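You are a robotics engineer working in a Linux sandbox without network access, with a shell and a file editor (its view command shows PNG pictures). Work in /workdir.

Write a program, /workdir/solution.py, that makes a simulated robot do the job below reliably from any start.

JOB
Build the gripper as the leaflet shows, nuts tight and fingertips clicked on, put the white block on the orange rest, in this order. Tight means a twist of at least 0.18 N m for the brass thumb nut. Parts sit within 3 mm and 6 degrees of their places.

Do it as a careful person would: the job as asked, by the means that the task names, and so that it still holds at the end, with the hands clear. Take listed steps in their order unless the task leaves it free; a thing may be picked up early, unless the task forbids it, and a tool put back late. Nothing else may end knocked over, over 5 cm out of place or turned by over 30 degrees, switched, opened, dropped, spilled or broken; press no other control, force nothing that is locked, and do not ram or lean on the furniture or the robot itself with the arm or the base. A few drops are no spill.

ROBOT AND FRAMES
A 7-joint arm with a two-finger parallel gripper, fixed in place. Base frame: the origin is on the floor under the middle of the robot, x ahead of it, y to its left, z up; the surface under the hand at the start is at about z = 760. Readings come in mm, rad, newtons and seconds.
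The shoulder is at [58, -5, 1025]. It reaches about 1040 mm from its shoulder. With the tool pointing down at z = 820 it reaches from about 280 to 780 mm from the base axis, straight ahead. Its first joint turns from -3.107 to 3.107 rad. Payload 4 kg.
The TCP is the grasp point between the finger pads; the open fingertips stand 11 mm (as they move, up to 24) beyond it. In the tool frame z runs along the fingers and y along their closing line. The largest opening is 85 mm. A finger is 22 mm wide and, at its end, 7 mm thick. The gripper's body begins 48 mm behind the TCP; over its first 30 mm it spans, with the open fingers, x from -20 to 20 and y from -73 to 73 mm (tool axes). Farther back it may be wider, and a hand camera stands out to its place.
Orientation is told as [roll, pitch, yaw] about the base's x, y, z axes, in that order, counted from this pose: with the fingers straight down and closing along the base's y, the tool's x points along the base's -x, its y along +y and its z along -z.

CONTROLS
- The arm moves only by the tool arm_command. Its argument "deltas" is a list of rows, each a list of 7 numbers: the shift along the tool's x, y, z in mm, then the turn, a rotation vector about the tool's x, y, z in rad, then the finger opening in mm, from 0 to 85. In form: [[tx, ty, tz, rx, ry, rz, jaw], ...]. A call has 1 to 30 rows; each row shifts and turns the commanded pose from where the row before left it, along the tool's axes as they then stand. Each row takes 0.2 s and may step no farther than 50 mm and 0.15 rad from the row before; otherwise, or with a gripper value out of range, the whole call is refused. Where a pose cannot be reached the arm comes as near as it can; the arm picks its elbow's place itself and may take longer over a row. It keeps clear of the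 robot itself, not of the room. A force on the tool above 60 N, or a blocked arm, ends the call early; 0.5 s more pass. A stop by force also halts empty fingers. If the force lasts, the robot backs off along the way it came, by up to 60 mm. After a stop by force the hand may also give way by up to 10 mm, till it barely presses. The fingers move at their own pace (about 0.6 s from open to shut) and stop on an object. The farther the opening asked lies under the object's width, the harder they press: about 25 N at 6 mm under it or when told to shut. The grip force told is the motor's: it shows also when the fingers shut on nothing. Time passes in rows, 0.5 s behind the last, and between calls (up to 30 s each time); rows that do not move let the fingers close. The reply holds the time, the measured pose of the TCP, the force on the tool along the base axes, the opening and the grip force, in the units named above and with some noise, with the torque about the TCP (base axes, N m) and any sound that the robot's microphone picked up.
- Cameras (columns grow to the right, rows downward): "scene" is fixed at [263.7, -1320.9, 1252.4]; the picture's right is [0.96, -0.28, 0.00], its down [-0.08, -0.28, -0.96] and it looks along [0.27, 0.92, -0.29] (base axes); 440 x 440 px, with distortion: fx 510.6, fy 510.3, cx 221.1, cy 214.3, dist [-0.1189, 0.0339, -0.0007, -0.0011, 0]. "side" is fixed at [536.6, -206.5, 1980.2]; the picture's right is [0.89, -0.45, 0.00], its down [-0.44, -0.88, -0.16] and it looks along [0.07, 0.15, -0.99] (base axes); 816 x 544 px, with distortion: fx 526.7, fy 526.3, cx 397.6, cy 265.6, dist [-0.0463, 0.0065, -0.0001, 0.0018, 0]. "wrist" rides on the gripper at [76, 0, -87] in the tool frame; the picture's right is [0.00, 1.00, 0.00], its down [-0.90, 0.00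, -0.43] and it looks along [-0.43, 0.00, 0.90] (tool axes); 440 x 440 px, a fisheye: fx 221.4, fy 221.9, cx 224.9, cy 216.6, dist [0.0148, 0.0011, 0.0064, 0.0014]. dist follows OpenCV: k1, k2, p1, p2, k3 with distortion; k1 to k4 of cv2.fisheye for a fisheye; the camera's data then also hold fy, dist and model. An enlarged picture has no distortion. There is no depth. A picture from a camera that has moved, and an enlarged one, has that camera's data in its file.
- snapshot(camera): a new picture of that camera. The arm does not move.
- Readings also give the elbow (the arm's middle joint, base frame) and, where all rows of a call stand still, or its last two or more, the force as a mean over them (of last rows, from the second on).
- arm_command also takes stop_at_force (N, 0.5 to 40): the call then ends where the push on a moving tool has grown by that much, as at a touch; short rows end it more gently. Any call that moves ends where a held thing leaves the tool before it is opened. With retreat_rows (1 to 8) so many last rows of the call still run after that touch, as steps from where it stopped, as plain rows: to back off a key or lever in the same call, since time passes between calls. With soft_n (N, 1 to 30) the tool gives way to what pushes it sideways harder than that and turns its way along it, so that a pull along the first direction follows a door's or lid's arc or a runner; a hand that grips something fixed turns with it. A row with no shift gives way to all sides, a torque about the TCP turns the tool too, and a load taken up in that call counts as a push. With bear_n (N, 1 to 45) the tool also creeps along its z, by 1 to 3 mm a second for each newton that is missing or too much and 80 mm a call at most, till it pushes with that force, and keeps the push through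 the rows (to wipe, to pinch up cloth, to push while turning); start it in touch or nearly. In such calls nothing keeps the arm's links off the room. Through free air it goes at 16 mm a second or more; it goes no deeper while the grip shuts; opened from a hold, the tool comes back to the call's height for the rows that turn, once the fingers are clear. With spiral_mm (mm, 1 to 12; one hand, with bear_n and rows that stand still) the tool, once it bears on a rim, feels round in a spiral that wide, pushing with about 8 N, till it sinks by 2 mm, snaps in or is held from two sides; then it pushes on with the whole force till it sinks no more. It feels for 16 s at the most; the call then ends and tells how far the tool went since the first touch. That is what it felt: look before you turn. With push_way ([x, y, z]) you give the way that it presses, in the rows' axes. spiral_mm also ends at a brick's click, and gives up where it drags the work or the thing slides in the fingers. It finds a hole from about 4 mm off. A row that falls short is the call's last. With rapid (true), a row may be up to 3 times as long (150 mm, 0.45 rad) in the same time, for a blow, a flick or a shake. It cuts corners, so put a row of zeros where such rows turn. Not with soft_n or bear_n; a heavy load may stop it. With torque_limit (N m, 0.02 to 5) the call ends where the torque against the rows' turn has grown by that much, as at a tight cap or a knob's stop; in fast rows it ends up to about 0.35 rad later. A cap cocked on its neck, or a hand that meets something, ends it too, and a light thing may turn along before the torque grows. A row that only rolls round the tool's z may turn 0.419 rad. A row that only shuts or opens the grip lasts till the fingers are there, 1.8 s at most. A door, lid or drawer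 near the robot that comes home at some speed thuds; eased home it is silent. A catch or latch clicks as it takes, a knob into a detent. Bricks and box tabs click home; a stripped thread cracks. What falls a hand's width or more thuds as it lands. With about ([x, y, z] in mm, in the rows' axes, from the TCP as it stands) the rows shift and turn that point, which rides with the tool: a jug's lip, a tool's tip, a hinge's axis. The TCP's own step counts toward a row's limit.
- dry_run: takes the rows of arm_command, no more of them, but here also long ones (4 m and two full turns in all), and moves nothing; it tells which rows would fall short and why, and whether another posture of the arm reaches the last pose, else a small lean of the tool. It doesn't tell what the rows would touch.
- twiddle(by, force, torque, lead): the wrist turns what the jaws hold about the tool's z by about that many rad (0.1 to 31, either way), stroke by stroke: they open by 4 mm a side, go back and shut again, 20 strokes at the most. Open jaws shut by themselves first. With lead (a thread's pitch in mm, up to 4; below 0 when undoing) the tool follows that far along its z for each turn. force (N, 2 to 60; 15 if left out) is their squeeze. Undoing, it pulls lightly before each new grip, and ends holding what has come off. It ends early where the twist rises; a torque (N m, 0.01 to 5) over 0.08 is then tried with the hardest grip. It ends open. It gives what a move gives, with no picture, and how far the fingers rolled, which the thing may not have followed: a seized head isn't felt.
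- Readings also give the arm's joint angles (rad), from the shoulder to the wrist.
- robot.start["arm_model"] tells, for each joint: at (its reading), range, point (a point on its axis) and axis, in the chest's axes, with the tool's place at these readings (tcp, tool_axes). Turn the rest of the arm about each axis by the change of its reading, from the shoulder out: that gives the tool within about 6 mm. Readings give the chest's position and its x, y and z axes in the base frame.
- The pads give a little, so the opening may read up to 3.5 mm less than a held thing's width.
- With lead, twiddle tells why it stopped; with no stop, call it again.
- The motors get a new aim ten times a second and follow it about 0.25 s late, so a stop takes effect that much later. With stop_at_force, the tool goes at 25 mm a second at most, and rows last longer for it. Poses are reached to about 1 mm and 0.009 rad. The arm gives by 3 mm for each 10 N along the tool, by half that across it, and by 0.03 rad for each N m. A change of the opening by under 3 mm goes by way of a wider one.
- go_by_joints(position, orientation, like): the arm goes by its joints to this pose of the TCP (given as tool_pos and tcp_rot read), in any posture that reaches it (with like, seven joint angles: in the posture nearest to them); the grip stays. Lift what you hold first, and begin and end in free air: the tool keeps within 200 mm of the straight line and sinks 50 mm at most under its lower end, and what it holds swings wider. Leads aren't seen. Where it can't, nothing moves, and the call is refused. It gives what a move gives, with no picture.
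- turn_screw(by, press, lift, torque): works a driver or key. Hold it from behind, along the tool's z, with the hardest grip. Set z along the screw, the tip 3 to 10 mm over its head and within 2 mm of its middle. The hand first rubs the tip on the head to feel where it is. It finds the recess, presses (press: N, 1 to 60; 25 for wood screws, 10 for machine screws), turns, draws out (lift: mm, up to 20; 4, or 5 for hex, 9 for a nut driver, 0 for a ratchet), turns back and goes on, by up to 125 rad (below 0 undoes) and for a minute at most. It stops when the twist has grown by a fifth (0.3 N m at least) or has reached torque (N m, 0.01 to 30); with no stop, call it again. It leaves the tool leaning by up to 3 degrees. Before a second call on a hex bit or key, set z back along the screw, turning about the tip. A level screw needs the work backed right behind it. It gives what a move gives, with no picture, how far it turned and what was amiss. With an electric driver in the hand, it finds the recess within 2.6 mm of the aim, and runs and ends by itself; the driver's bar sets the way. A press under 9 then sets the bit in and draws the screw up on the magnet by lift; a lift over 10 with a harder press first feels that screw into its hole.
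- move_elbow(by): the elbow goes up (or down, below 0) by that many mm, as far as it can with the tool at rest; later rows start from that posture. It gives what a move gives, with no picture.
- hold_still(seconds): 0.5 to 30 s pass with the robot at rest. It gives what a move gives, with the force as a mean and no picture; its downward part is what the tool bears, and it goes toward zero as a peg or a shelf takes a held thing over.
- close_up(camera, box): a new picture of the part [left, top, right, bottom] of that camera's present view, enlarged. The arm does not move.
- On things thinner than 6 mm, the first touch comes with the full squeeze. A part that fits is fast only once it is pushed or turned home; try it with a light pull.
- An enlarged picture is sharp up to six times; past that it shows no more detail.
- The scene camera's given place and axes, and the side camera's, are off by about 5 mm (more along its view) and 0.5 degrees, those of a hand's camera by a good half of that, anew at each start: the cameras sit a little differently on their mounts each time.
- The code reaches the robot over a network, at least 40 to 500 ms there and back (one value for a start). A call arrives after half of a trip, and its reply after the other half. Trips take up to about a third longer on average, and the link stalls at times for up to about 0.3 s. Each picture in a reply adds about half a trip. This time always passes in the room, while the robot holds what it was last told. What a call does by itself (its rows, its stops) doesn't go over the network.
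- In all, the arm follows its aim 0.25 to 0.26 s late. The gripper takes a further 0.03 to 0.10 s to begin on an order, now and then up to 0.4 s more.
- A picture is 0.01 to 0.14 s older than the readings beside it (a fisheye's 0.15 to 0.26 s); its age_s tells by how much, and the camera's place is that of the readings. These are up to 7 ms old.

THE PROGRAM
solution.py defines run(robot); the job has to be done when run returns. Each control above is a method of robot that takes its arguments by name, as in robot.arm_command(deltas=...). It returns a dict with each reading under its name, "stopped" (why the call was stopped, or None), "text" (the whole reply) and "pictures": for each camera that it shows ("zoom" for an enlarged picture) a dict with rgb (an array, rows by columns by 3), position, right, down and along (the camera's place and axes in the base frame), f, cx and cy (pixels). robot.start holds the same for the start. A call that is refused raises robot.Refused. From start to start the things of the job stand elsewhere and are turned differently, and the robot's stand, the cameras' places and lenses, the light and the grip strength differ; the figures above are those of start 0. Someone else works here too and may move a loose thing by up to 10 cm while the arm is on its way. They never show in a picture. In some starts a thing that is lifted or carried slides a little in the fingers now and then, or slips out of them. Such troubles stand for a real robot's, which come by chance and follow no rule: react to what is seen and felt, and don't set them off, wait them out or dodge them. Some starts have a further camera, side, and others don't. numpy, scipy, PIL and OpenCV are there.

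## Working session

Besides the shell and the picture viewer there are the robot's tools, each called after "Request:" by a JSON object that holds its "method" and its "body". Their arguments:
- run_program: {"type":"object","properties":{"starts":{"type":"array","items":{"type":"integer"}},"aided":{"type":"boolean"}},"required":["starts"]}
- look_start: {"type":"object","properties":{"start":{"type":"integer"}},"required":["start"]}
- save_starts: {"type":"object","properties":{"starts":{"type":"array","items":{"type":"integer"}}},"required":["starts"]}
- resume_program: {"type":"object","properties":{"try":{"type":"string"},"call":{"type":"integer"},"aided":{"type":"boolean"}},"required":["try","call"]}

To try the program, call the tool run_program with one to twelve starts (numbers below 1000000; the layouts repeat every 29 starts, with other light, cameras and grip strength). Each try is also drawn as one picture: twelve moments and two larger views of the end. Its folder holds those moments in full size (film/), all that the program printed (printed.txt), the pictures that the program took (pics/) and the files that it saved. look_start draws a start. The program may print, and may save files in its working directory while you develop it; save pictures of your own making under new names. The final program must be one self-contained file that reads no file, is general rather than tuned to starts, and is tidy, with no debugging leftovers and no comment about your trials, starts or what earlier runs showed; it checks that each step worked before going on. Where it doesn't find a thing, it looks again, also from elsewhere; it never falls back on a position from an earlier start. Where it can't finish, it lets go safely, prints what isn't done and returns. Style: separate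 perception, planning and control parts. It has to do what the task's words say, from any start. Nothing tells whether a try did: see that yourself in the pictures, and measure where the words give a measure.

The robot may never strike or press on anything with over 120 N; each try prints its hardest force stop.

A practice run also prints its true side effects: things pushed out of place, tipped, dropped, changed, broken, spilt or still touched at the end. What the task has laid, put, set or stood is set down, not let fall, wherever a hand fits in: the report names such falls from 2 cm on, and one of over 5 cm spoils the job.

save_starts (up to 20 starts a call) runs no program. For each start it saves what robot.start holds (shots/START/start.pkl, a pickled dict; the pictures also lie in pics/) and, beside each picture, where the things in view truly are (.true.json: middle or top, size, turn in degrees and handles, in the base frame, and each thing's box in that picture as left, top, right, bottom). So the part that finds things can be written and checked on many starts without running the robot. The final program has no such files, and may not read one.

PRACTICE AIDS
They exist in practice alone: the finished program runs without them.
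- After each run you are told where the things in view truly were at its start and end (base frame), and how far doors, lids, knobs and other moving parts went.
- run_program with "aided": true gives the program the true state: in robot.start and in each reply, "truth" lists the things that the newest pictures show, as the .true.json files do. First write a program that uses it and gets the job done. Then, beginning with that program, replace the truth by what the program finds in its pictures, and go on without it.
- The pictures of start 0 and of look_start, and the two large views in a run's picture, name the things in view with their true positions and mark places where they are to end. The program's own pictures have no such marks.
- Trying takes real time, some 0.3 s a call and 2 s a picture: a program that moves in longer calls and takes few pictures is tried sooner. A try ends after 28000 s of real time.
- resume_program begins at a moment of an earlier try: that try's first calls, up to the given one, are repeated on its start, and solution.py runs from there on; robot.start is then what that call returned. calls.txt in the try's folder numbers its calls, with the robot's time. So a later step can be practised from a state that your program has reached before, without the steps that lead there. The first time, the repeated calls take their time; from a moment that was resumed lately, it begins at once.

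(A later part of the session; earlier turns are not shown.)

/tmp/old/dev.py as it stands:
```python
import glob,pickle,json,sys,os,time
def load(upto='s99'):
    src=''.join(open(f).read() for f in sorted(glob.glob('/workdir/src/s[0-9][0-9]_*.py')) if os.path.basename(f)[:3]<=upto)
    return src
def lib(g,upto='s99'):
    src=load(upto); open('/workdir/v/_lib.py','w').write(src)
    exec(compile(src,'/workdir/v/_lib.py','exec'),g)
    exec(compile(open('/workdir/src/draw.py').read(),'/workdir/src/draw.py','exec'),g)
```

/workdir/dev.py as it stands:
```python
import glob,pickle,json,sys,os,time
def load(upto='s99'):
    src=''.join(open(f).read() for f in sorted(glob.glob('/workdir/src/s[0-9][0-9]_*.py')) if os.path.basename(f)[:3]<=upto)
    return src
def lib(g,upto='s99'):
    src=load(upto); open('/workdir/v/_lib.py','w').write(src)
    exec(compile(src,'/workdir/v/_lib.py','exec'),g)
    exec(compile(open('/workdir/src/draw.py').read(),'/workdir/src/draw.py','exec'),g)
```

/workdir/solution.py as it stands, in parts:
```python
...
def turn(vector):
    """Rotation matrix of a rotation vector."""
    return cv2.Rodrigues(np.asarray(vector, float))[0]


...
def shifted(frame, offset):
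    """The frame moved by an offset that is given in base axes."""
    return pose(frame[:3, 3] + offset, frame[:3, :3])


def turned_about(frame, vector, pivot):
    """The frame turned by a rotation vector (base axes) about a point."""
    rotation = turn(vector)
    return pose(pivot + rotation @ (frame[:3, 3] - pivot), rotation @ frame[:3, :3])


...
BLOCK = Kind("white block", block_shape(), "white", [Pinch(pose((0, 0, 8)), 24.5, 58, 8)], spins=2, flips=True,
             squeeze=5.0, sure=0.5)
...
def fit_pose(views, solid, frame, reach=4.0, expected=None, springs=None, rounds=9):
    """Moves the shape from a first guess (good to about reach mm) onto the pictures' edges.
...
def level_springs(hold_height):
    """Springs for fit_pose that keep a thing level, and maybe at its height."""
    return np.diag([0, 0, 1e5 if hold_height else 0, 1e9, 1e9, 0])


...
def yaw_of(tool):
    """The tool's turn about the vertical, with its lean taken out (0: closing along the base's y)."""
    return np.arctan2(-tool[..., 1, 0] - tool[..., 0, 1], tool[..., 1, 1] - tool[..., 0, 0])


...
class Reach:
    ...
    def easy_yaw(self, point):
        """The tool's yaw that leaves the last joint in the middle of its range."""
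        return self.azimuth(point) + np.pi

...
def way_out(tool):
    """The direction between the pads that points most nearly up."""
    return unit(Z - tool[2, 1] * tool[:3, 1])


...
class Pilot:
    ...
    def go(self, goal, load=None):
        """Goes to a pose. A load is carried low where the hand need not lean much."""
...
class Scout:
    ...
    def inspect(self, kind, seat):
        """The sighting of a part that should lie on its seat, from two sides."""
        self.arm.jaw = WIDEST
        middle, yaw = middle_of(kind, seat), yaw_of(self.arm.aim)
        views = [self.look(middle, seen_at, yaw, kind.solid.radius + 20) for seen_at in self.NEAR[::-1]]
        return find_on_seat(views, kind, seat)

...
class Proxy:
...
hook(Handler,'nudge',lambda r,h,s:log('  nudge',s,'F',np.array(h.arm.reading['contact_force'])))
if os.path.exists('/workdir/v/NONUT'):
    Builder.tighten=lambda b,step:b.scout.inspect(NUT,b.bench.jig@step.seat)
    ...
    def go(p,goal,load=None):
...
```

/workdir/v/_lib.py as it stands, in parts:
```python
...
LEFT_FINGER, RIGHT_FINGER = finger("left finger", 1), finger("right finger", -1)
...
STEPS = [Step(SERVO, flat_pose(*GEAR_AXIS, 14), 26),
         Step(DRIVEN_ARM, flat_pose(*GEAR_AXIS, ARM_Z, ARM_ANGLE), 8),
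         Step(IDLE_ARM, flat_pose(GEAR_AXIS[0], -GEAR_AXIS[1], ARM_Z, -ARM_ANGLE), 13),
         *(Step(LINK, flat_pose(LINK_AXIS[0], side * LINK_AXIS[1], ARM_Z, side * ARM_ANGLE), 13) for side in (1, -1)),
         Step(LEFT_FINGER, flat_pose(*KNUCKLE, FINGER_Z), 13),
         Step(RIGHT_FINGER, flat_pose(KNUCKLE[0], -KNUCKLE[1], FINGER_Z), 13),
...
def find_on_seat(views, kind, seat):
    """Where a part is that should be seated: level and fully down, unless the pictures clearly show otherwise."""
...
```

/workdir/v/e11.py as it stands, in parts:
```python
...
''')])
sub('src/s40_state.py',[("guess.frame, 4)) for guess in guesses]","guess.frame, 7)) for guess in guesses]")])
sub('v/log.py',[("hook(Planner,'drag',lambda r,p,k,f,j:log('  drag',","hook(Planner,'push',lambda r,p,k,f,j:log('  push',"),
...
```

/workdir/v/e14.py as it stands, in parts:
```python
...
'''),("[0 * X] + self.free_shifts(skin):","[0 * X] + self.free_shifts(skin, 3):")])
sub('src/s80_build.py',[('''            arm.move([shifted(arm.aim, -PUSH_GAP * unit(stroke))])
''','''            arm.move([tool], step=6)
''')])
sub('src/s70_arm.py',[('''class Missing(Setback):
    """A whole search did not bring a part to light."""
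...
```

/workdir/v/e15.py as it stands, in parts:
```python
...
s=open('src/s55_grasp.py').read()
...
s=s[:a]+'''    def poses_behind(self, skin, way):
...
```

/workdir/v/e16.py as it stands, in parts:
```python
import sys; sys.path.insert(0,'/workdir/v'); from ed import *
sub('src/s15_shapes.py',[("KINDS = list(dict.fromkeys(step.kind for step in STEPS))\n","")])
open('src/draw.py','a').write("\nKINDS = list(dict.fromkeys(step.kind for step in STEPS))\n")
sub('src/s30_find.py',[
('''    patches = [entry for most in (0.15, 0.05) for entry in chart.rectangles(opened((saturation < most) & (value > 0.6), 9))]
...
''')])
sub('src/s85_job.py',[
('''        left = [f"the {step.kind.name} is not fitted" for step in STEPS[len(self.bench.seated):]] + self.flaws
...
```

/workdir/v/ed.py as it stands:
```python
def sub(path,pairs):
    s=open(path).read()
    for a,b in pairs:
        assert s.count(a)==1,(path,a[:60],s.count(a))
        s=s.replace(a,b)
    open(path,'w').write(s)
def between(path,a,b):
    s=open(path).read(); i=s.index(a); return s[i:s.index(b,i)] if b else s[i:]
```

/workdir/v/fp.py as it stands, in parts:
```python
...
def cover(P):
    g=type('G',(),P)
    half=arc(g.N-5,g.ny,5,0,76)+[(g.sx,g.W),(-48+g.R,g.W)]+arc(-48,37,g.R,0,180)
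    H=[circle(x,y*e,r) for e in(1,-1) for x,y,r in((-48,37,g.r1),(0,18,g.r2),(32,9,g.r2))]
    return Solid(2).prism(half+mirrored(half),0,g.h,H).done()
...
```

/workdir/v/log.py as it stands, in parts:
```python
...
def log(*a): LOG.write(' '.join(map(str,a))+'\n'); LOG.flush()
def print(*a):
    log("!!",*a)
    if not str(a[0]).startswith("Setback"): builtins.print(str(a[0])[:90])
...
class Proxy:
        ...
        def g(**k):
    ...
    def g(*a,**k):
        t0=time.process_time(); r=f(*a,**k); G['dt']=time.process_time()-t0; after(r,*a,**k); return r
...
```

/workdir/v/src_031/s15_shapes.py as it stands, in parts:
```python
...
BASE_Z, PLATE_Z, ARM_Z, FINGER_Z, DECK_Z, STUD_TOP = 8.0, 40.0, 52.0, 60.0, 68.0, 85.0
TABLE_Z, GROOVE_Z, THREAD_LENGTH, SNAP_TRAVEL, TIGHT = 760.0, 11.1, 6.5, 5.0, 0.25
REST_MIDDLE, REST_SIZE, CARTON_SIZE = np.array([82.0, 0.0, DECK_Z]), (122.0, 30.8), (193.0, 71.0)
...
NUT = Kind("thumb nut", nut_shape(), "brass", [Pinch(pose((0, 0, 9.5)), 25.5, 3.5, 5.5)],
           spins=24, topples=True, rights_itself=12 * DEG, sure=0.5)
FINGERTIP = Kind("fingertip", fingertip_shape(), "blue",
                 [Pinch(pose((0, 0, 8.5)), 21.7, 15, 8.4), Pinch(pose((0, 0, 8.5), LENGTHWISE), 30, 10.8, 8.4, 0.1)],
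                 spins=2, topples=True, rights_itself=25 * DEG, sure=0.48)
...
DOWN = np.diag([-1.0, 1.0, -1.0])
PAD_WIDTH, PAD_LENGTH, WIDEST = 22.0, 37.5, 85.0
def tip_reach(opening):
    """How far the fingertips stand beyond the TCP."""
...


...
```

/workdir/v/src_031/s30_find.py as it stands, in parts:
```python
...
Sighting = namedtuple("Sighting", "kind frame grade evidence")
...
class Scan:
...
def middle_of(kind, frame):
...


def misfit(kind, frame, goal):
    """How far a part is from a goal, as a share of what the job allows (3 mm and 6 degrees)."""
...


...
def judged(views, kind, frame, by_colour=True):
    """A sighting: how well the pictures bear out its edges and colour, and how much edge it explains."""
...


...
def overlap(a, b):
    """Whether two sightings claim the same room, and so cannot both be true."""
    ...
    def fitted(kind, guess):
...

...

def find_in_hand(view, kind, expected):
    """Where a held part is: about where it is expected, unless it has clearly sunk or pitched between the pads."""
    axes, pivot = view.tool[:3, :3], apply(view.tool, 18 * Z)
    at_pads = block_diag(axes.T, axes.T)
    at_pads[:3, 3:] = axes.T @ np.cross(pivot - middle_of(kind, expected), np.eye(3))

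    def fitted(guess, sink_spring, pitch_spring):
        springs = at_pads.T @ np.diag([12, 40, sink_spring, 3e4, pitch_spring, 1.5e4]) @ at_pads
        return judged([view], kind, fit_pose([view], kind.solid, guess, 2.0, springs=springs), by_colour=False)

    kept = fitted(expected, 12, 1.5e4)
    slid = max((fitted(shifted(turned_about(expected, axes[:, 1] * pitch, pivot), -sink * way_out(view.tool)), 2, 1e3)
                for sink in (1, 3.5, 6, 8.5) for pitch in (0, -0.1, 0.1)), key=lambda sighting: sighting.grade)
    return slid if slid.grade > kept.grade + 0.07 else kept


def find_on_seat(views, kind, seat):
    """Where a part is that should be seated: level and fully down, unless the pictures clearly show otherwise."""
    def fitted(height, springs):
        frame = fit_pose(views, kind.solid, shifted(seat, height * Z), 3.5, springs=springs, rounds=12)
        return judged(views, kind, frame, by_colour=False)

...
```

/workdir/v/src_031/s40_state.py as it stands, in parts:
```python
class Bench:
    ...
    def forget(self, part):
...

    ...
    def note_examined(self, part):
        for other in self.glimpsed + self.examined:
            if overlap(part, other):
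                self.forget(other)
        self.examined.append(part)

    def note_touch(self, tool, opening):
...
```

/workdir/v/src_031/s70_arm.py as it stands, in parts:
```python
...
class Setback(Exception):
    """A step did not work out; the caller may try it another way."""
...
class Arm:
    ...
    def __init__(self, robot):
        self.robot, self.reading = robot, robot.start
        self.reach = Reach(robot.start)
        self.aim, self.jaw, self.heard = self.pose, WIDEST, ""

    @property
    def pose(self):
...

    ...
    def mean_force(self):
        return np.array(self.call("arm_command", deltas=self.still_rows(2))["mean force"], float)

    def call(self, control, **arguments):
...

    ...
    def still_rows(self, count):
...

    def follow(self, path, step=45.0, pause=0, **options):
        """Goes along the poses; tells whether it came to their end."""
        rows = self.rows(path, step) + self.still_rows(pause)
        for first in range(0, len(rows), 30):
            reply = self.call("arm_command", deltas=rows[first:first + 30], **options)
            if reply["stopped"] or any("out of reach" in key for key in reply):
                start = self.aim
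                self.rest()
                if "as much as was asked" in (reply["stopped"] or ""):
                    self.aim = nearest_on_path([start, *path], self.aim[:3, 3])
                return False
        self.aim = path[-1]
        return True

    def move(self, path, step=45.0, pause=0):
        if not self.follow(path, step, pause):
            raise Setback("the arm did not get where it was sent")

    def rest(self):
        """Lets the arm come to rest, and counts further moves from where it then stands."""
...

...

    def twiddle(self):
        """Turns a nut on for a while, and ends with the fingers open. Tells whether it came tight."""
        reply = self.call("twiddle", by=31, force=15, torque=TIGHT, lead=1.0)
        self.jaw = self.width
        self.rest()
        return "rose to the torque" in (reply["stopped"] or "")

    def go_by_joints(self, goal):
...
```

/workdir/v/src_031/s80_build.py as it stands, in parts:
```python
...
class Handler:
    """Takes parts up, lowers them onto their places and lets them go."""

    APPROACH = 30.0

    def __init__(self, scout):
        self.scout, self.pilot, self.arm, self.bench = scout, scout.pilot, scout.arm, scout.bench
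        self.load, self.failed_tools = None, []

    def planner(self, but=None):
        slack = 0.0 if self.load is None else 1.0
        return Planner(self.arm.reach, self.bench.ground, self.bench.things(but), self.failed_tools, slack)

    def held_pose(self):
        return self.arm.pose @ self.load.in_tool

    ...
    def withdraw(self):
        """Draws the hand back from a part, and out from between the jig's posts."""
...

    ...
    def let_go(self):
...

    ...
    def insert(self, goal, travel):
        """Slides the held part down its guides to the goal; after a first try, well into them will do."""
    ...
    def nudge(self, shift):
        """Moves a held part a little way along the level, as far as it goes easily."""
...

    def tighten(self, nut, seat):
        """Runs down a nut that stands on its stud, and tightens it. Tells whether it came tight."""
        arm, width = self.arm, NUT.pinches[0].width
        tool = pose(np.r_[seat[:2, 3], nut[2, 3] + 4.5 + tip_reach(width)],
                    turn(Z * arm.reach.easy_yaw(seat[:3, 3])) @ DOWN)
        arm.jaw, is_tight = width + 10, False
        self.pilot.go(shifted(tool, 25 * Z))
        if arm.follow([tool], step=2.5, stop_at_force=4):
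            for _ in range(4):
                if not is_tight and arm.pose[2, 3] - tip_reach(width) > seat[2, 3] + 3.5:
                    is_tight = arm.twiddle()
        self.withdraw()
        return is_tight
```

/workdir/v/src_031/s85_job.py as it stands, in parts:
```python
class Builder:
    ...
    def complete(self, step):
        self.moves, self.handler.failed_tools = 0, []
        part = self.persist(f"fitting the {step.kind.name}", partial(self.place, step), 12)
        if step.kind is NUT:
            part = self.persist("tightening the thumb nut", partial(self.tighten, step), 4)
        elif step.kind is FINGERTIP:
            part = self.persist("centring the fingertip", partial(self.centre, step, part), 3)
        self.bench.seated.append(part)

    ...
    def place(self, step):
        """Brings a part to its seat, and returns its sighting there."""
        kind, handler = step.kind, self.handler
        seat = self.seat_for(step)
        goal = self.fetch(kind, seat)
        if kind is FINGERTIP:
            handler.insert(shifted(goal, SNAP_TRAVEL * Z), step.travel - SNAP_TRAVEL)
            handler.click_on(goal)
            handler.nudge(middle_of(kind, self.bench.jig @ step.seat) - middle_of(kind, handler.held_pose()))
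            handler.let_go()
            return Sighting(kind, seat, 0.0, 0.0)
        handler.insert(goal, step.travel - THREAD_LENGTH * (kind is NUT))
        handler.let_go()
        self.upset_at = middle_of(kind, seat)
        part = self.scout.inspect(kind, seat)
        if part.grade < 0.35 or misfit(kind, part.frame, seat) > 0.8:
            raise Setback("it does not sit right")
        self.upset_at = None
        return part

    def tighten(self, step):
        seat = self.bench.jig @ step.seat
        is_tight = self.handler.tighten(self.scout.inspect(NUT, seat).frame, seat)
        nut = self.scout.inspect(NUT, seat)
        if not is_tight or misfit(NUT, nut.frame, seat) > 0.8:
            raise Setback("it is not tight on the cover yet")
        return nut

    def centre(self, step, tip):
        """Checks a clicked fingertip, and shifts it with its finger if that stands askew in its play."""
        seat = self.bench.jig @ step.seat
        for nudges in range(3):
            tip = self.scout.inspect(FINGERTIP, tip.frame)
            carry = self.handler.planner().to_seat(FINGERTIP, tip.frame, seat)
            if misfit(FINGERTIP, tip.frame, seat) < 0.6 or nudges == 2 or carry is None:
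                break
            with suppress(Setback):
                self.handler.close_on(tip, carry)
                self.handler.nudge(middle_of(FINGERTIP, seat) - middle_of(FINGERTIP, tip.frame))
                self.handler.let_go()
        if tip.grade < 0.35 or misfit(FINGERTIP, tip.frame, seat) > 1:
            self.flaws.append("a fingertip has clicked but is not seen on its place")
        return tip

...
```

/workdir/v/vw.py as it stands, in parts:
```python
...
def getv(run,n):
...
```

```bash
cd /workdir && cat > v/q1.py <<'EOF'
import sys; sys.path.insert(0,'/workdir/v')
from ed import *
# --- nut
sub('src/s15_shapes.py',[("TABLE_Z, GROOVE_Z, THREAD_LENGTH, SNAP_TRAVEL, TIGHT = 760.0, 11.1, 6.5, 5.0, 0.25",
 "TABLE_Z, GROOVE_Z, THREAD_LENGTH, THREAD_PITCH, SNAP_TRAVEL = 760.0, 11.1, 6.5, 1.0, 5.0")])
sub('src/s70_arm.py',[
('''    def twiddle(self):
        """Turns a nut on for a while, and ends with the fingers open. Tells whether it came tight."""
        reply = self.call("twiddle", by=31, force=15, torque=TIGHT, lead=1.0)
        self.jaw = self.width
        self.rest()
        return "rose to the torque" in (reply["stopped"] or "")
''','''    def twiddle(self, twist):
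        """Turns a nut on for a while, and ends open. Tells whether it took the twist, and how far it may have sunk."""
        reply = self.call("twiddle", by=31, force=15, torque=twist, lead=THREAD_PITCH)
        self.jaw = self.width
        self.rest()
        turns = reply.get("fingers rolled", 0.0) / (2 * np.pi)
        return "rose to the torque" in (reply["stopped"] or ""), turns * THREAD_PITCH
'''),
('''        self.aim, self.jaw, self.heard = self.pose, WIDEST, ""
''','''        self.aim, self.jaw, self.heard, self.last_stop = self.pose, WIDEST, "", ""
'''),
('''                start = self.aim
                self.rest()
                if "as much as was asked" in (reply["stopped"] or ""):
''','''                start, self.last_stop = self.aim, reply["stopped"] or "a pose is out of reach"
                self.rest()
                if "as much as was asked" in self.last_stop:
'''),
('''            raise Setback("the arm did not get where it was sent")
''','''            raise Setback(f"a move ended early ({self.last_stop.rstrip('.; ')})")
'''),
])
sub('src/s80_build.py',[
('''    APPROACH = 30.0
''','''    APPROACH = 30.0
    # The twists (N m) asked of a nut, one after the other: less where the pads slip, but always over the job's 0.18.
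    TWISTS = (0.25, 0.25, 0.25, 0.25, 0.22, 0.22, 0.2)
'''),
(between('src/s80_build.py','''        arm, width = self.arm, NUT.pinches[0].width
''',None),'''        arm, width, height, is_tight = self.arm, NUT.pinches[0].width, nut[2, 3], False

        def tool_at_nut(yaw):
            return pose(np.r_[seat[:2, 3], max(height, seat[2, 3]) + 4.5 + tip_reach(width)], turn(Z * yaw) @ DOWN)

        arm.jaw = width + 10
        self.pilot.go(shifted(tool_at_nut(arm.reach.easy_yaw(seat[:3, 3])), 25 * Z))
        for twist in self.TWISTS:
            arm.jaw = min(arm.jaw, width + 15)
            if is_tight or not arm.follow([tool_at_nut(yaw_of(arm.aim))], step=2.5, stop_at_force=4):
                break
            is_tight, sunk = arm.twiddle(twist)
            height -= sunk
        self.withdraw()
        return is_tight
'''),
])
sub('src/s85_job.py',[
('''        seat = self.bench.jig @ step.seat
        is_tight = self.handler.tighten(self.scout.inspect(NUT, seat).frame, seat)
        nut = self.scout.inspect(NUT, seat)
        if not is_tight or misfit(NUT, nut.frame, seat) > 0.8:
            raise Setback("it is not tight on the cover yet")
        return nut
''','''        """Tightens a nut, and looks whether it has come down onto the cover."""
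        seat = self.bench.jig @ step.seat
        nut, is_tight = self.scout.inspect(NUT, seat), False
        for _ in range(3):
            if not is_tight:
                is_tight = self.handler.tighten(nut.frame, seat)
                nut = self.scout.inspect(NUT, seat)
        if misfit(NUT, nut.frame, seat) > 0.8:
            raise Setback("it has not come down onto the cover")
        if not is_tight:
            self.flaws.append("a thumb nut is down on the cover but has not taken the full twist")
        return nut
'''),
('''partial(self.tighten, step), 4)''','''partial(self.tighten, step), 3)'''),
('''            handler.let_go()
            return Sighting(kind, seat, 0.0, 0.0)
''','''            nudged = (middle_of(kind, handler.held_pose()) - middle_of(kind, seat)) * (1, 1, 0)
            handler.let_go()
            return Sighting(kind, shifted(seat, nudged), 0.0, 0.0)
'''),
('''                self.handler.nudge(middle_of(FINGERTIP, seat) - middle_of(FINGERTIP, tip.frame))
                self.handler.let_go()
''','''                tip = self.release_centred(tip.frame, seat)
'''),
])
sub('src/s85_job.py',[
('''            handler.nudge(middle_of(kind, self.bench.jig @ step.seat) - middle_of(kind, handler.held_pose()))
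            nudged = (middle_of(kind, handler.held_pose()) - middle_of(kind, seat)) * (1, 1, 0)
            handler.let_go()
            return Sighting(kind, shifted(seat, nudged), 0.0, 0.0)
''','''            return self.release_centred(seat, self.bench.jig @ step.seat)
'''),
('''    def tighten(self, step):
''','''    def release_centred(self, tip, seat):
        """Nudges a held, clicked fingertip towards its seat and lets it go. Tells where it should then be."""
        handler = self.handler
        handler.nudge(middle_of(FINGERTIP, seat) - middle_of(FINGERTIP, handler.held_pose()))
        moved = middle_of(FINGERTIP, handler.held_pose()) - middle_of(FINGERTIP, tip)
        handler.let_go()
        return Sighting(FINGERTIP, shifted(tip, moved * (1, 1, 0)), 0.0, 0.0)

    def tighten(self, step):
'''),
])
sub('src/s30_find.py',[
('''    kept = fitted(expected, 12, 1.5e4)
    slid = max((fitted(shifted(turned_about(expected, axes[:, 1] * pitch, pivot), -sink * way_out(view.tool)), 2, 1e3)
                for sink in (1, 3.5, 6, 8.5) for pitch in (0, -0.1, 0.1)), key=lambda sighting: sighting.grade)
    return slid if slid.grade > kept.grade + 0.07 else kept
''','''    def slid(sinks, pitches):
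        guesses = [shifted(turned_about(expected, axes[:, 1] * pitch, pivot), -sink * way_out(view.tool))
                   for sink in sinks for pitch in pitches]
        return [fitted(guess, 2, 1e3) for guess in guesses]

    best = unless_bettered(fitted(expected, 12, 1.5e4), slid((1, 3.5, 6, 8.5), (0, -0.1, 0.1)), 0.07)
    if best.grade < 0.6:
        best = unless_bettered(best, slid((-3.5, 0, 2.5, 5, 8), np.linspace(-0.32, 0.32, 9)), 0.1)
    return best
'''),
('''def find_in_hand(view, kind, expected):
''','''def unless_bettered(likely, others, margin):
    """The likely sighting, unless the best of the others has a grade that is higher by a margin."""
    rival = max(others, key=lambda sighting: sighting.grade)
    return rival if rival.grade > likely.grade + margin else likely


def find_in_hand(view, kind, expected):
'''),
(between('src/s30_find.py','''    def fitted(height, springs):
''',None),'''    def fitted(offset, springs):
        frame = fit_pose(views, kind.solid, shifted(seat, offset), 3.5, springs=springs, rounds=12)
        return judged(views, kind, frame, by_colour=False)

    aside = [fitted(3.5 * way, level_springs(True)) for way in (X, Y, -X, -Y)]
    raised = [fitted(height * Z, np.diag([0, 0, 0, 2e3, 2e3, 0])) for height in (0, 3, 6, 10, 14, 19, 25)]
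    return unless_bettered(unless_bettered(fitted(0 * Z, level_springs(True)), aside, 0.08), raised, 0.08)
'''),
])
sub('src/s40_state.py',[
('''        for other in self.glimpsed + self.examined:
            if overlap(part, other):
                self.forget(other)
        self.examined.append(part)
''','''        """Notes a part that was seen closely in place of what it overlaps, unless that was seen much more clearly."""
        if not any(other.grade > part.grade + 0.2 and overlap(part, other) for other in self.examined):
            for other in self.glimpsed + self.examined:
                if overlap(part, other):
                    self.forget(other)
            self.examined.append(part)
'''),
])
EOF
python v/q1.py && ./mk && awk 'length>120' solution.py; grep -n "note_examined" src/*.py
```

```text
2645 solution.py
src/s40_state.py:60:    def note_examined(self, part):
src/s75_scout.py:175:                self.bench.note_examined(block)
src/s75_scout.py:193:                    bench.note_examined(part)
src/s75_scout.py:250:            self.bench.note_examined(part)
```

```bash
cd /workdir && cat > v/q2.py <<'EOF'
from vw import *
import re
runs=sorted(glob.glob('runs/031*'))
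for r in runs[int(sys.argv[1])::2]:
    step=None; n=0
    for l in open(r+'/log.txt'):
        if l.startswith('STEP'): step=int(l.split()[1]); first=True
        m=re.match(r'  inspect v(\d+) g([0-9.]+) d\[(.*?)\] r\[(.*?)\]',l)
        if not m: continue
        vs=[getv(os.path.basename(r),int(m[1])+i) for i in (0,1)]; B=vs[0].B; st=STEPS[step]
        if st.kind is FINGERTIP and first:
            k=LEFT_FINGER if st.seat[1,3]>0 else RIGHT_FINGER; st=[s for s in STEPS if s.kind is k][0]
        first=False
        seat=B.jig@st.seat; s=find_on_seat(vs,st.kind,seat); g=float(m[2]); n+=1
        d=B.jig[:3,:3].T@(middle_of(st.kind,s.frame)-middle_of(st.kind,seat))
        if abs(s.grade-g)>0.04 or (st.kind is not NUT and misfit(st.kind,s.frame,seat)>0.6): print(r[-3:],step,st.kind.name[-9:],'v'+m[1],'g',g,m[3],'-> %.2f'%s.grade,d,'mis %.2f'%misfit(st.kind,s.frame,seat),flush=True)
    print(r[-3:],n)
EOF
(./py v/q2.py 0 > v/o0.txt & ./py v/q2.py 1 > v/o1.txt; wait); cat v/o0.txt v/o1.txt
```

```text
100 8 spacer v166 g 0.25 -2.7 -3.9 -6.1 -> 0.25 [-2.7 -3.9 -6.1] mis 2.57
100 24
102 22
104 23
106 21
108 21
110 10 thumb nut v144 g 0.69 -0.   0.4 -0.  -> 0.73 [0.  0.4 6. ] mis 2.02
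110 14 ite block v180 g 0.84  1.4  1.4  0.  -> 0.84 [1.4 1.4 0. ] mis 0.64
110 21
101 21
103 21
105 7 spacer v84 g 0.11 -1.7  0.9  0.  -> 0.11 [-1.7  0.9  0. ] mis 0.65
105 9 cover v111 g 0.16 -0.8 -1.9 -0.  -> 0.16 [-0.8 -1.9 -0. ] mis 0.70
105 12 ft finger v145 g 0.77 -0.6 -2.6 -0.  -> 0.77 [-0.6 -2.6 -0. ] mis 0.89
105 12 fingertip v152 g 0.46  0.5  2.3  0.  -> 0.67 [-0.7 -0.2  0. ] mis 0.61
105 12 fingertip v155 g 0.37  0.4  2.2  0.  -> 0.70 [-0.3  1.8  0.6] mis 0.63
105 24
107 22
109 13 fingertip v143 g 0.7 -1.  -0.2  1.7 -> 0.70 [-1.7 -0.7  1.7] mis 0.83
109 14 ite block v151 g 0.79 -1.4  1.4  0.  -> 0.79 [-1.4  1.4  0. ] mis 0.67
109 22
111 21
```

```bash
cd /workdir && for s in 109 110; do sed -n '/^STEP 13/,$p' runs/031_start$s/log.txt | cut -c1-170; done; ls runs/031_start109; cat runs/031_start109/printed.txt | head; grep -h -A12 "^STEP 14" runs/031*/log.txt | grep inspect
```

```text
STEP 13 fingertip call 613 clock 1620 real 2660 cpu 149
  inspect v136 g0.76 d[-0.8 -0.4 -0. ] r[ 0.   0.  -0.2] 
  id v138 fingertip g0.70 [ 501. -191.  774.] t25  1s
  to_seat 0.3(g0.0 s0.3 e0.0) w22 o33/29 lean 25/0 0s
  confirm v140 d[ 1.3  0.   0.6] r[ 0.2 -0.  -0.3] 
  took w22.2 g35
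  hand v141 g0.73 d [ 0.1 -0.1 -0.2] r [ 0.   2.6 -0.1]  aim d[-1.3 -0.1 -0.1] r[ 0.   0.  -0.1]
  steer [ 0.2 -0.1  0.5]
   #640 arm_com {'stop_at_force': 5} z865.4 F [ 0.1  0.8 -0.3] Tz 0.01 w22.2 g35 stopped in row 7: FORCE; 
  slide [-0.1 -0.5  0.8] F [-0.8 -0.2  0.4]
  hand v142 g0.68 d [ 0. -0. -0.] r [-0.   0.1  0.1]  aim d[-0.6 -0.5 -0.2] r[ 0.   0.2 -0.2]
   #643 arm_com {} z861.2 F [-1.8 -0.8  7.5] Tz 0.03 w22.2 g35  {'heard': 'snap'}
  clicked [-0.3 -0.1  1.6]
  nudge [ 0.9 -0.5 -1.6] F [-0.8 -0.2 -0.7]
  inspect v143 g0.70 d[-1.  -0.2  1.7] r[-1.4 -0.4  0.5] 
  to_seat 0.0(g0.0 s0.0 e0.0) w22 o33/29 lean 1/0 0s
  misfit 0.83
  confirm v145 d[-0.1  0.2 -0. ] r[-0.   0.  -0.4] 
  nudge [ 0.7 -1.7 -1.7] F [ 0.3 -0.7 -0.1]
  inspect v146 g0.67 d[ 0.8  1.3 -0.9] r[-0.4  0.4 -0. ] 
  to_seat 0.0(g0.0 s0.0 e0.0) w22 o33/29 lean 2/0 0s
STEP 14 white block call 667 clock 1723 real 2837 cpu 156
  to_seat 0.4(g0.4 s0.0 e0.0) w24 o36/32 lean 0/0 0s
  confirm v148 d[ 0.1  0.1 -0. ] r[-0. -0.  0.] 
  took w21.6 g7
  hand v149 g0.90 d [-0.  -1.   1.1] r [-0.  -0.8 -0.9]  aim d[ 0.5  0.5  0.3] r[-0.1 -0.  -0. ]
  steer [ 0.9 -0.2  0.4]
   #684 arm_com {'stop_at_force': 5} z859.3 F [ 0.5  0.4  2. ] Tz 0.01 w21.6 g7 stopped in row 18: FORCE 
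  slide [ 0.5  0.6  0. ] F [-0.2 -0.2  1.7]
  hand v150 g0.91 d [ 0.2  0.  -0.5] r [ 0.   0.4  0. ]  aim d[ 1.3  1.1  0.1] r[-0.1 -0.2  0.1]
  inspect v151 g0.79 d[-1.4  1.4  0. ] r[ 0.   0.  -0.4] 
  misfit 0.67
!! The gripper is built and the block is on its rest.
END call 695 clock 1783 real 3026 cpu 159
STEP 13 fingertip call 722 clock 1879 real 2877 cpu 164
  inspect v168 g0.68 d[-1.3 -0.1 -0. ] r[ 0.   0.  -0.2] 
  id v170 fingertip g0.75 [ 562. -401.  769.] t0  1s
  to_seat 0.0(g0.0 s0.0 e0.0) w22 o33/29 lean 0/0 0s
  confirm v172 d[ 0.1 -0.1 -0. ] r[ 0.  -0.  -0.2] 
  took w21.8 g38
  hand v173 g0.78 d [ 0.2  0.2  0.5] r [-0.   0.1  0.2]  aim d[-0.1  0.4  0. ] r[-0.   0.1  0.2]
  steer [-0.1 -0.7 -0.3]
   #751 arm_com {'stop_at_force': 5} z864.7 F [ 0.6  0.4  0.4] Tz 0.04 w21.8 g38 stopped in row 6: FORCE; 
  slide [ 0.4 -0.3  0.5] F [ 0.6 -0.3 -0.2]
  hand v174 g0.80 d [-0.1  0.   0. ] r [ 0.1 -0.1 -0.1]  aim d[-0.1  0.6 -0.1] r[-0.1  0.2 -0.1]
   #756 arm_com {} z858.8 F [-1.9  0.5 10.9] Tz -0.01 w21.8 g38  {'heard': 'snap'}
  clicked [ 0.8 -0.3  0.7]
  nudge [-0.6 -1.  -0.7] F [ 0.1  1.  -1.1]
  inspect v175 g0.64 d[ 1.3  0.6  0. ] r[ 0.   0.  -0.1] 
  to_seat 0.0(g0.0 s0.0 e0.0) w22 o33/29 lean 0/0 0s
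STEP 14 white block call 766 clock 1965 real 3049 cpu 171
  to_seat 0.8(g0.2 s0.1 e0.5) w24 o36/32 lean 7/8 0s
  confirm v177 d[ 0.5  0.2  0. ] r[-0.  0.  0.] 
  took w21.5 g7
  hand v178 g0.90 d [-0.3 -0.9 -0.3] r [ 0.1 -0.1 -1.6]  aim d[-0.   0.5  0.4] r[ 0.3 -0.1  0.1]
  steer [ 0.5 -0.8  0.4]
  slide [ 0.2 -1.  -0.5] F [-0.6  0.5  2.2]
  hand v179 g0.89 d [ 0.   0.1 -0.4] r [ 0.  0.  0.]  aim d[-0.7  0.5 -2. ] r[-0.1  0.1 -0.2]
  inspect v180 g0.84 d[ 1.4  1.4  0. ] r[ 0.   0.  -0.8] 
  misfit 0.64
!! The gripper is built and the block is on its rest.
END call 792 clock 2020 real 3180 cpu 173
aim.txt
calls.txt
film
film.png
log.txt
pics
printed.txt
solution.py
state0.pkl
state1.pkl
state10.pkl
state11.pkl
state12.pkl
state13.pkl
state14.pkl
state2.pkl
state3.pkl
state4.pkl
state5.pkl
state6.pkl
state7.pkl
state8.pkl
state9.pkl
vw
The gripper is built and the block is on its rest.
  inspect v236 g0.86 d[ 0.8  0.3  0. ] r[ 0.   0.  -0.1] 
  inspect v180 g0.83 d[ 0.1  0.4  0. ] r[ 0.   0.  -1.1] 
  inspect v180 g0.84 d[ 0.4  0.6  0.6] r[ 0.   0.3 -0.9] 
  inspect v143 g0.90 d[-1.5  0.1  0.6] r[-0.1  0.2 -1.1] 
  inspect v184 g0.87 d[ 0.2  1.   0. ] r[ 0.  0. -1.] 
  inspect v169 g0.84 d[-0.3  0.6  0. ] r[ 0.   0.  -0.5] 
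  inspect v168 g0.79 d[ 0.1 -0.1  0. ] r[-0.   0.  -0.9] 
  inspect v157 g0.78 d[-0.2  0.1  0. ] r[ 0.   0.  -0.8] 
  inspect v150 g0.80 d[ 0.2  0.1  0. ] r[ 0.   0.  -0.1] 
  inspect v151 g0.79 d[-1.4  1.4  0. ] r[ 0.   0.  -0.4] 
  inspect v180 g0.84 d[ 1.4  1.4  0. ] r[ 0.   0.  -0.8] 
  inspect v150 g0.83 d[-0.9  1.   0. ] r[ 0.  0. -1.] 
```

```bash
cd /workdir && cat > v/q3.py <<'EOF'
import sys; sys.path.insert(0,'/workdir/v')
from ed import *
sub('src/s85_job.py',[
('''        handler.insert(goal, step.travel - THREAD_LENGTH * (kind is NUT))
        handler.let_go()
''','''        handler.insert(goal, step.travel - THREAD_LENGTH * (kind is NUT))
        if kind is BLOCK:
            self.release_centred(seat, seat)
        else:
            handler.let_go()
'''),
(between('src/s85_job.py','    def release_centred','    def tighten'),
'''    def release_centred(self, frame, seat):
        """Nudges the held part from about a pose towards its seat and lets it go. Tells where it should then be."""
        handler, kind = self.handler, self.handler.load.kind
        handler.nudge(middle_of(kind, seat) - middle_of(kind, handler.held_pose()))
        moved = middle_of(kind, handler.held_pose()) - middle_of(kind, frame)
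        handler.let_go()
        return Sighting(kind, shifted(frame, moved * (1, 1, 0)), 0.0, 0.0)

'''),
])
EOF
python v/q3.py && ./mk && awk 'length>120' solution.py; python -m pyflakes solution.py 2>&1 | head; sed -n 95,165p src/s85_job.py; ls v/*.off; ./mk v/log.py
```

```text
2648 solution.py
python3.13: No module named pyflakes
        self.tidy_up()

    def seat_for(self, step):
        """Where a part goes: a nut as far as its thread, a fingertip to its finger, which has some play."""
        bench = self.bench
        if step.kind is not FINGERTIP:
            return shifted(bench.jig @ step.seat, THREAD_LENGTH * (step.kind is NUT) * Z)
        kind = LEFT_FINGER if step.seat[1, 3] > 0 else RIGHT_FINGER
        number = [earlier.kind for earlier in STEPS].index(kind)
        bench.seated[number] = self.scout.inspect(kind, bench.jig @ STEPS[number].seat)
        return bench.seated[number].frame @ inverse(STEPS[number].seat) @ step.seat

    def place(self, step):
        """Brings a part to its seat, and returns its sighting there."""
        kind, handler = step.kind, self.handler
        seat = self.seat_for(step)
        goal = self.fetch(kind, seat)
        if kind is FINGERTIP:
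            handler.insert(shifted(goal, SNAP_TRAVEL * Z), step.travel - SNAP_TRAVEL)
            handler.click_on(goal)
            return self.release_centred(seat, self.bench.jig @ step.seat)
        handler.insert(goal, step.travel - THREAD_LENGTH * (kind is NUT))
        if kind is BLOCK:
            self.release_centred(seat, seat)
        else:
            handler.let_go()
        self.upset_at = middle_of(kind, seat)
        part = self.scout.inspect(kind, seat)
        if part.grade < 0.35 or misfit(kind, part.frame, seat) > 0.8:
            raise Setback("it does not sit right")
        self.upset_at = None
        return part

    def release_centred(self, frame, seat):
        """Nudges the held part from about a pose towards its seat and lets it go. Tells where it should then be."""
        handler, kind = self.handler, self.handler.load.kind
        handler.nudge(middle_of(kind, seat) - middle_of(kind, handler.held_pose()))
        moved = middle_of(kind, handler.held_pose()) - middle_of(kind, frame)
        handler.let_go()
        return Sighting(kind, shifted(frame, moved * (1, 1, 0)), 0.0, 0.0)

    def tighten(self, step):
        """Tightens a nut, and looks whether it has come down onto the cover."""
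        seat = self.bench.jig @ step.seat
        nut, is_tight = self.scout.inspect(NUT, seat), False
        for _ in range(3):
            if not is_tight:
                is_tight = self.handler.tighten(nut.frame, seat)
                nut = self.scout.inspect(NUT, seat)
        if misfit(NUT, nut.frame, seat) > 0.8:
            raise Setback("it has not come down onto the cover")
        if not is_tight:
            self.flaws.append("a thumb nut is down on the cover but has not taken the full twist")
        return nut

    def centre(self, step, tip):
        """Checks a clicked fingertip, and shifts it with its finger if that stands askew in its play."""
        seat = self.bench.jig @ step.seat
        for nudges in range(3):
            tip = self.scout.inspect(FINGERTIP, tip.frame)
            carry = self.handler.planner().to_seat(FINGERTIP, tip.frame, seat)
            if misfit(FINGERTIP, tip.frame, seat) < 0.6 or nudges == 2 or carry is None:
                break
            with suppress(Setback):
                self.handler.close_on(tip, carry)
                tip = self.release_centred(tip.frame, seat)
        if tip.grade < 0.35 or misfit(FINGERTIP, tip.frame, seat) > 1:
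            self.flaws.append("a fingertip has clicked but is not seen on its place")
        return tip

    def leave(self):
v/DROP.off
v/NONUT.off
2789 solution.py
```

```bash
cd /workdir && python - <<'EOF'
import sys; sys.path.insert(0,'/workdir/v')
from ed import *
sub('src/s70_arm.py',[('''        return np.array(self.call("arm_command", deltas=self.still_rows(2))["mean force"], float)
''','''        reply = self.call("arm_command", deltas=self.still_rows(2))
        return np.array(reply.get("mean force", reply["contact_force"]), float)
''')])
EOF
./mk v/log.py; cp -r src v/src_032
```

```text
2790 solution.py
```

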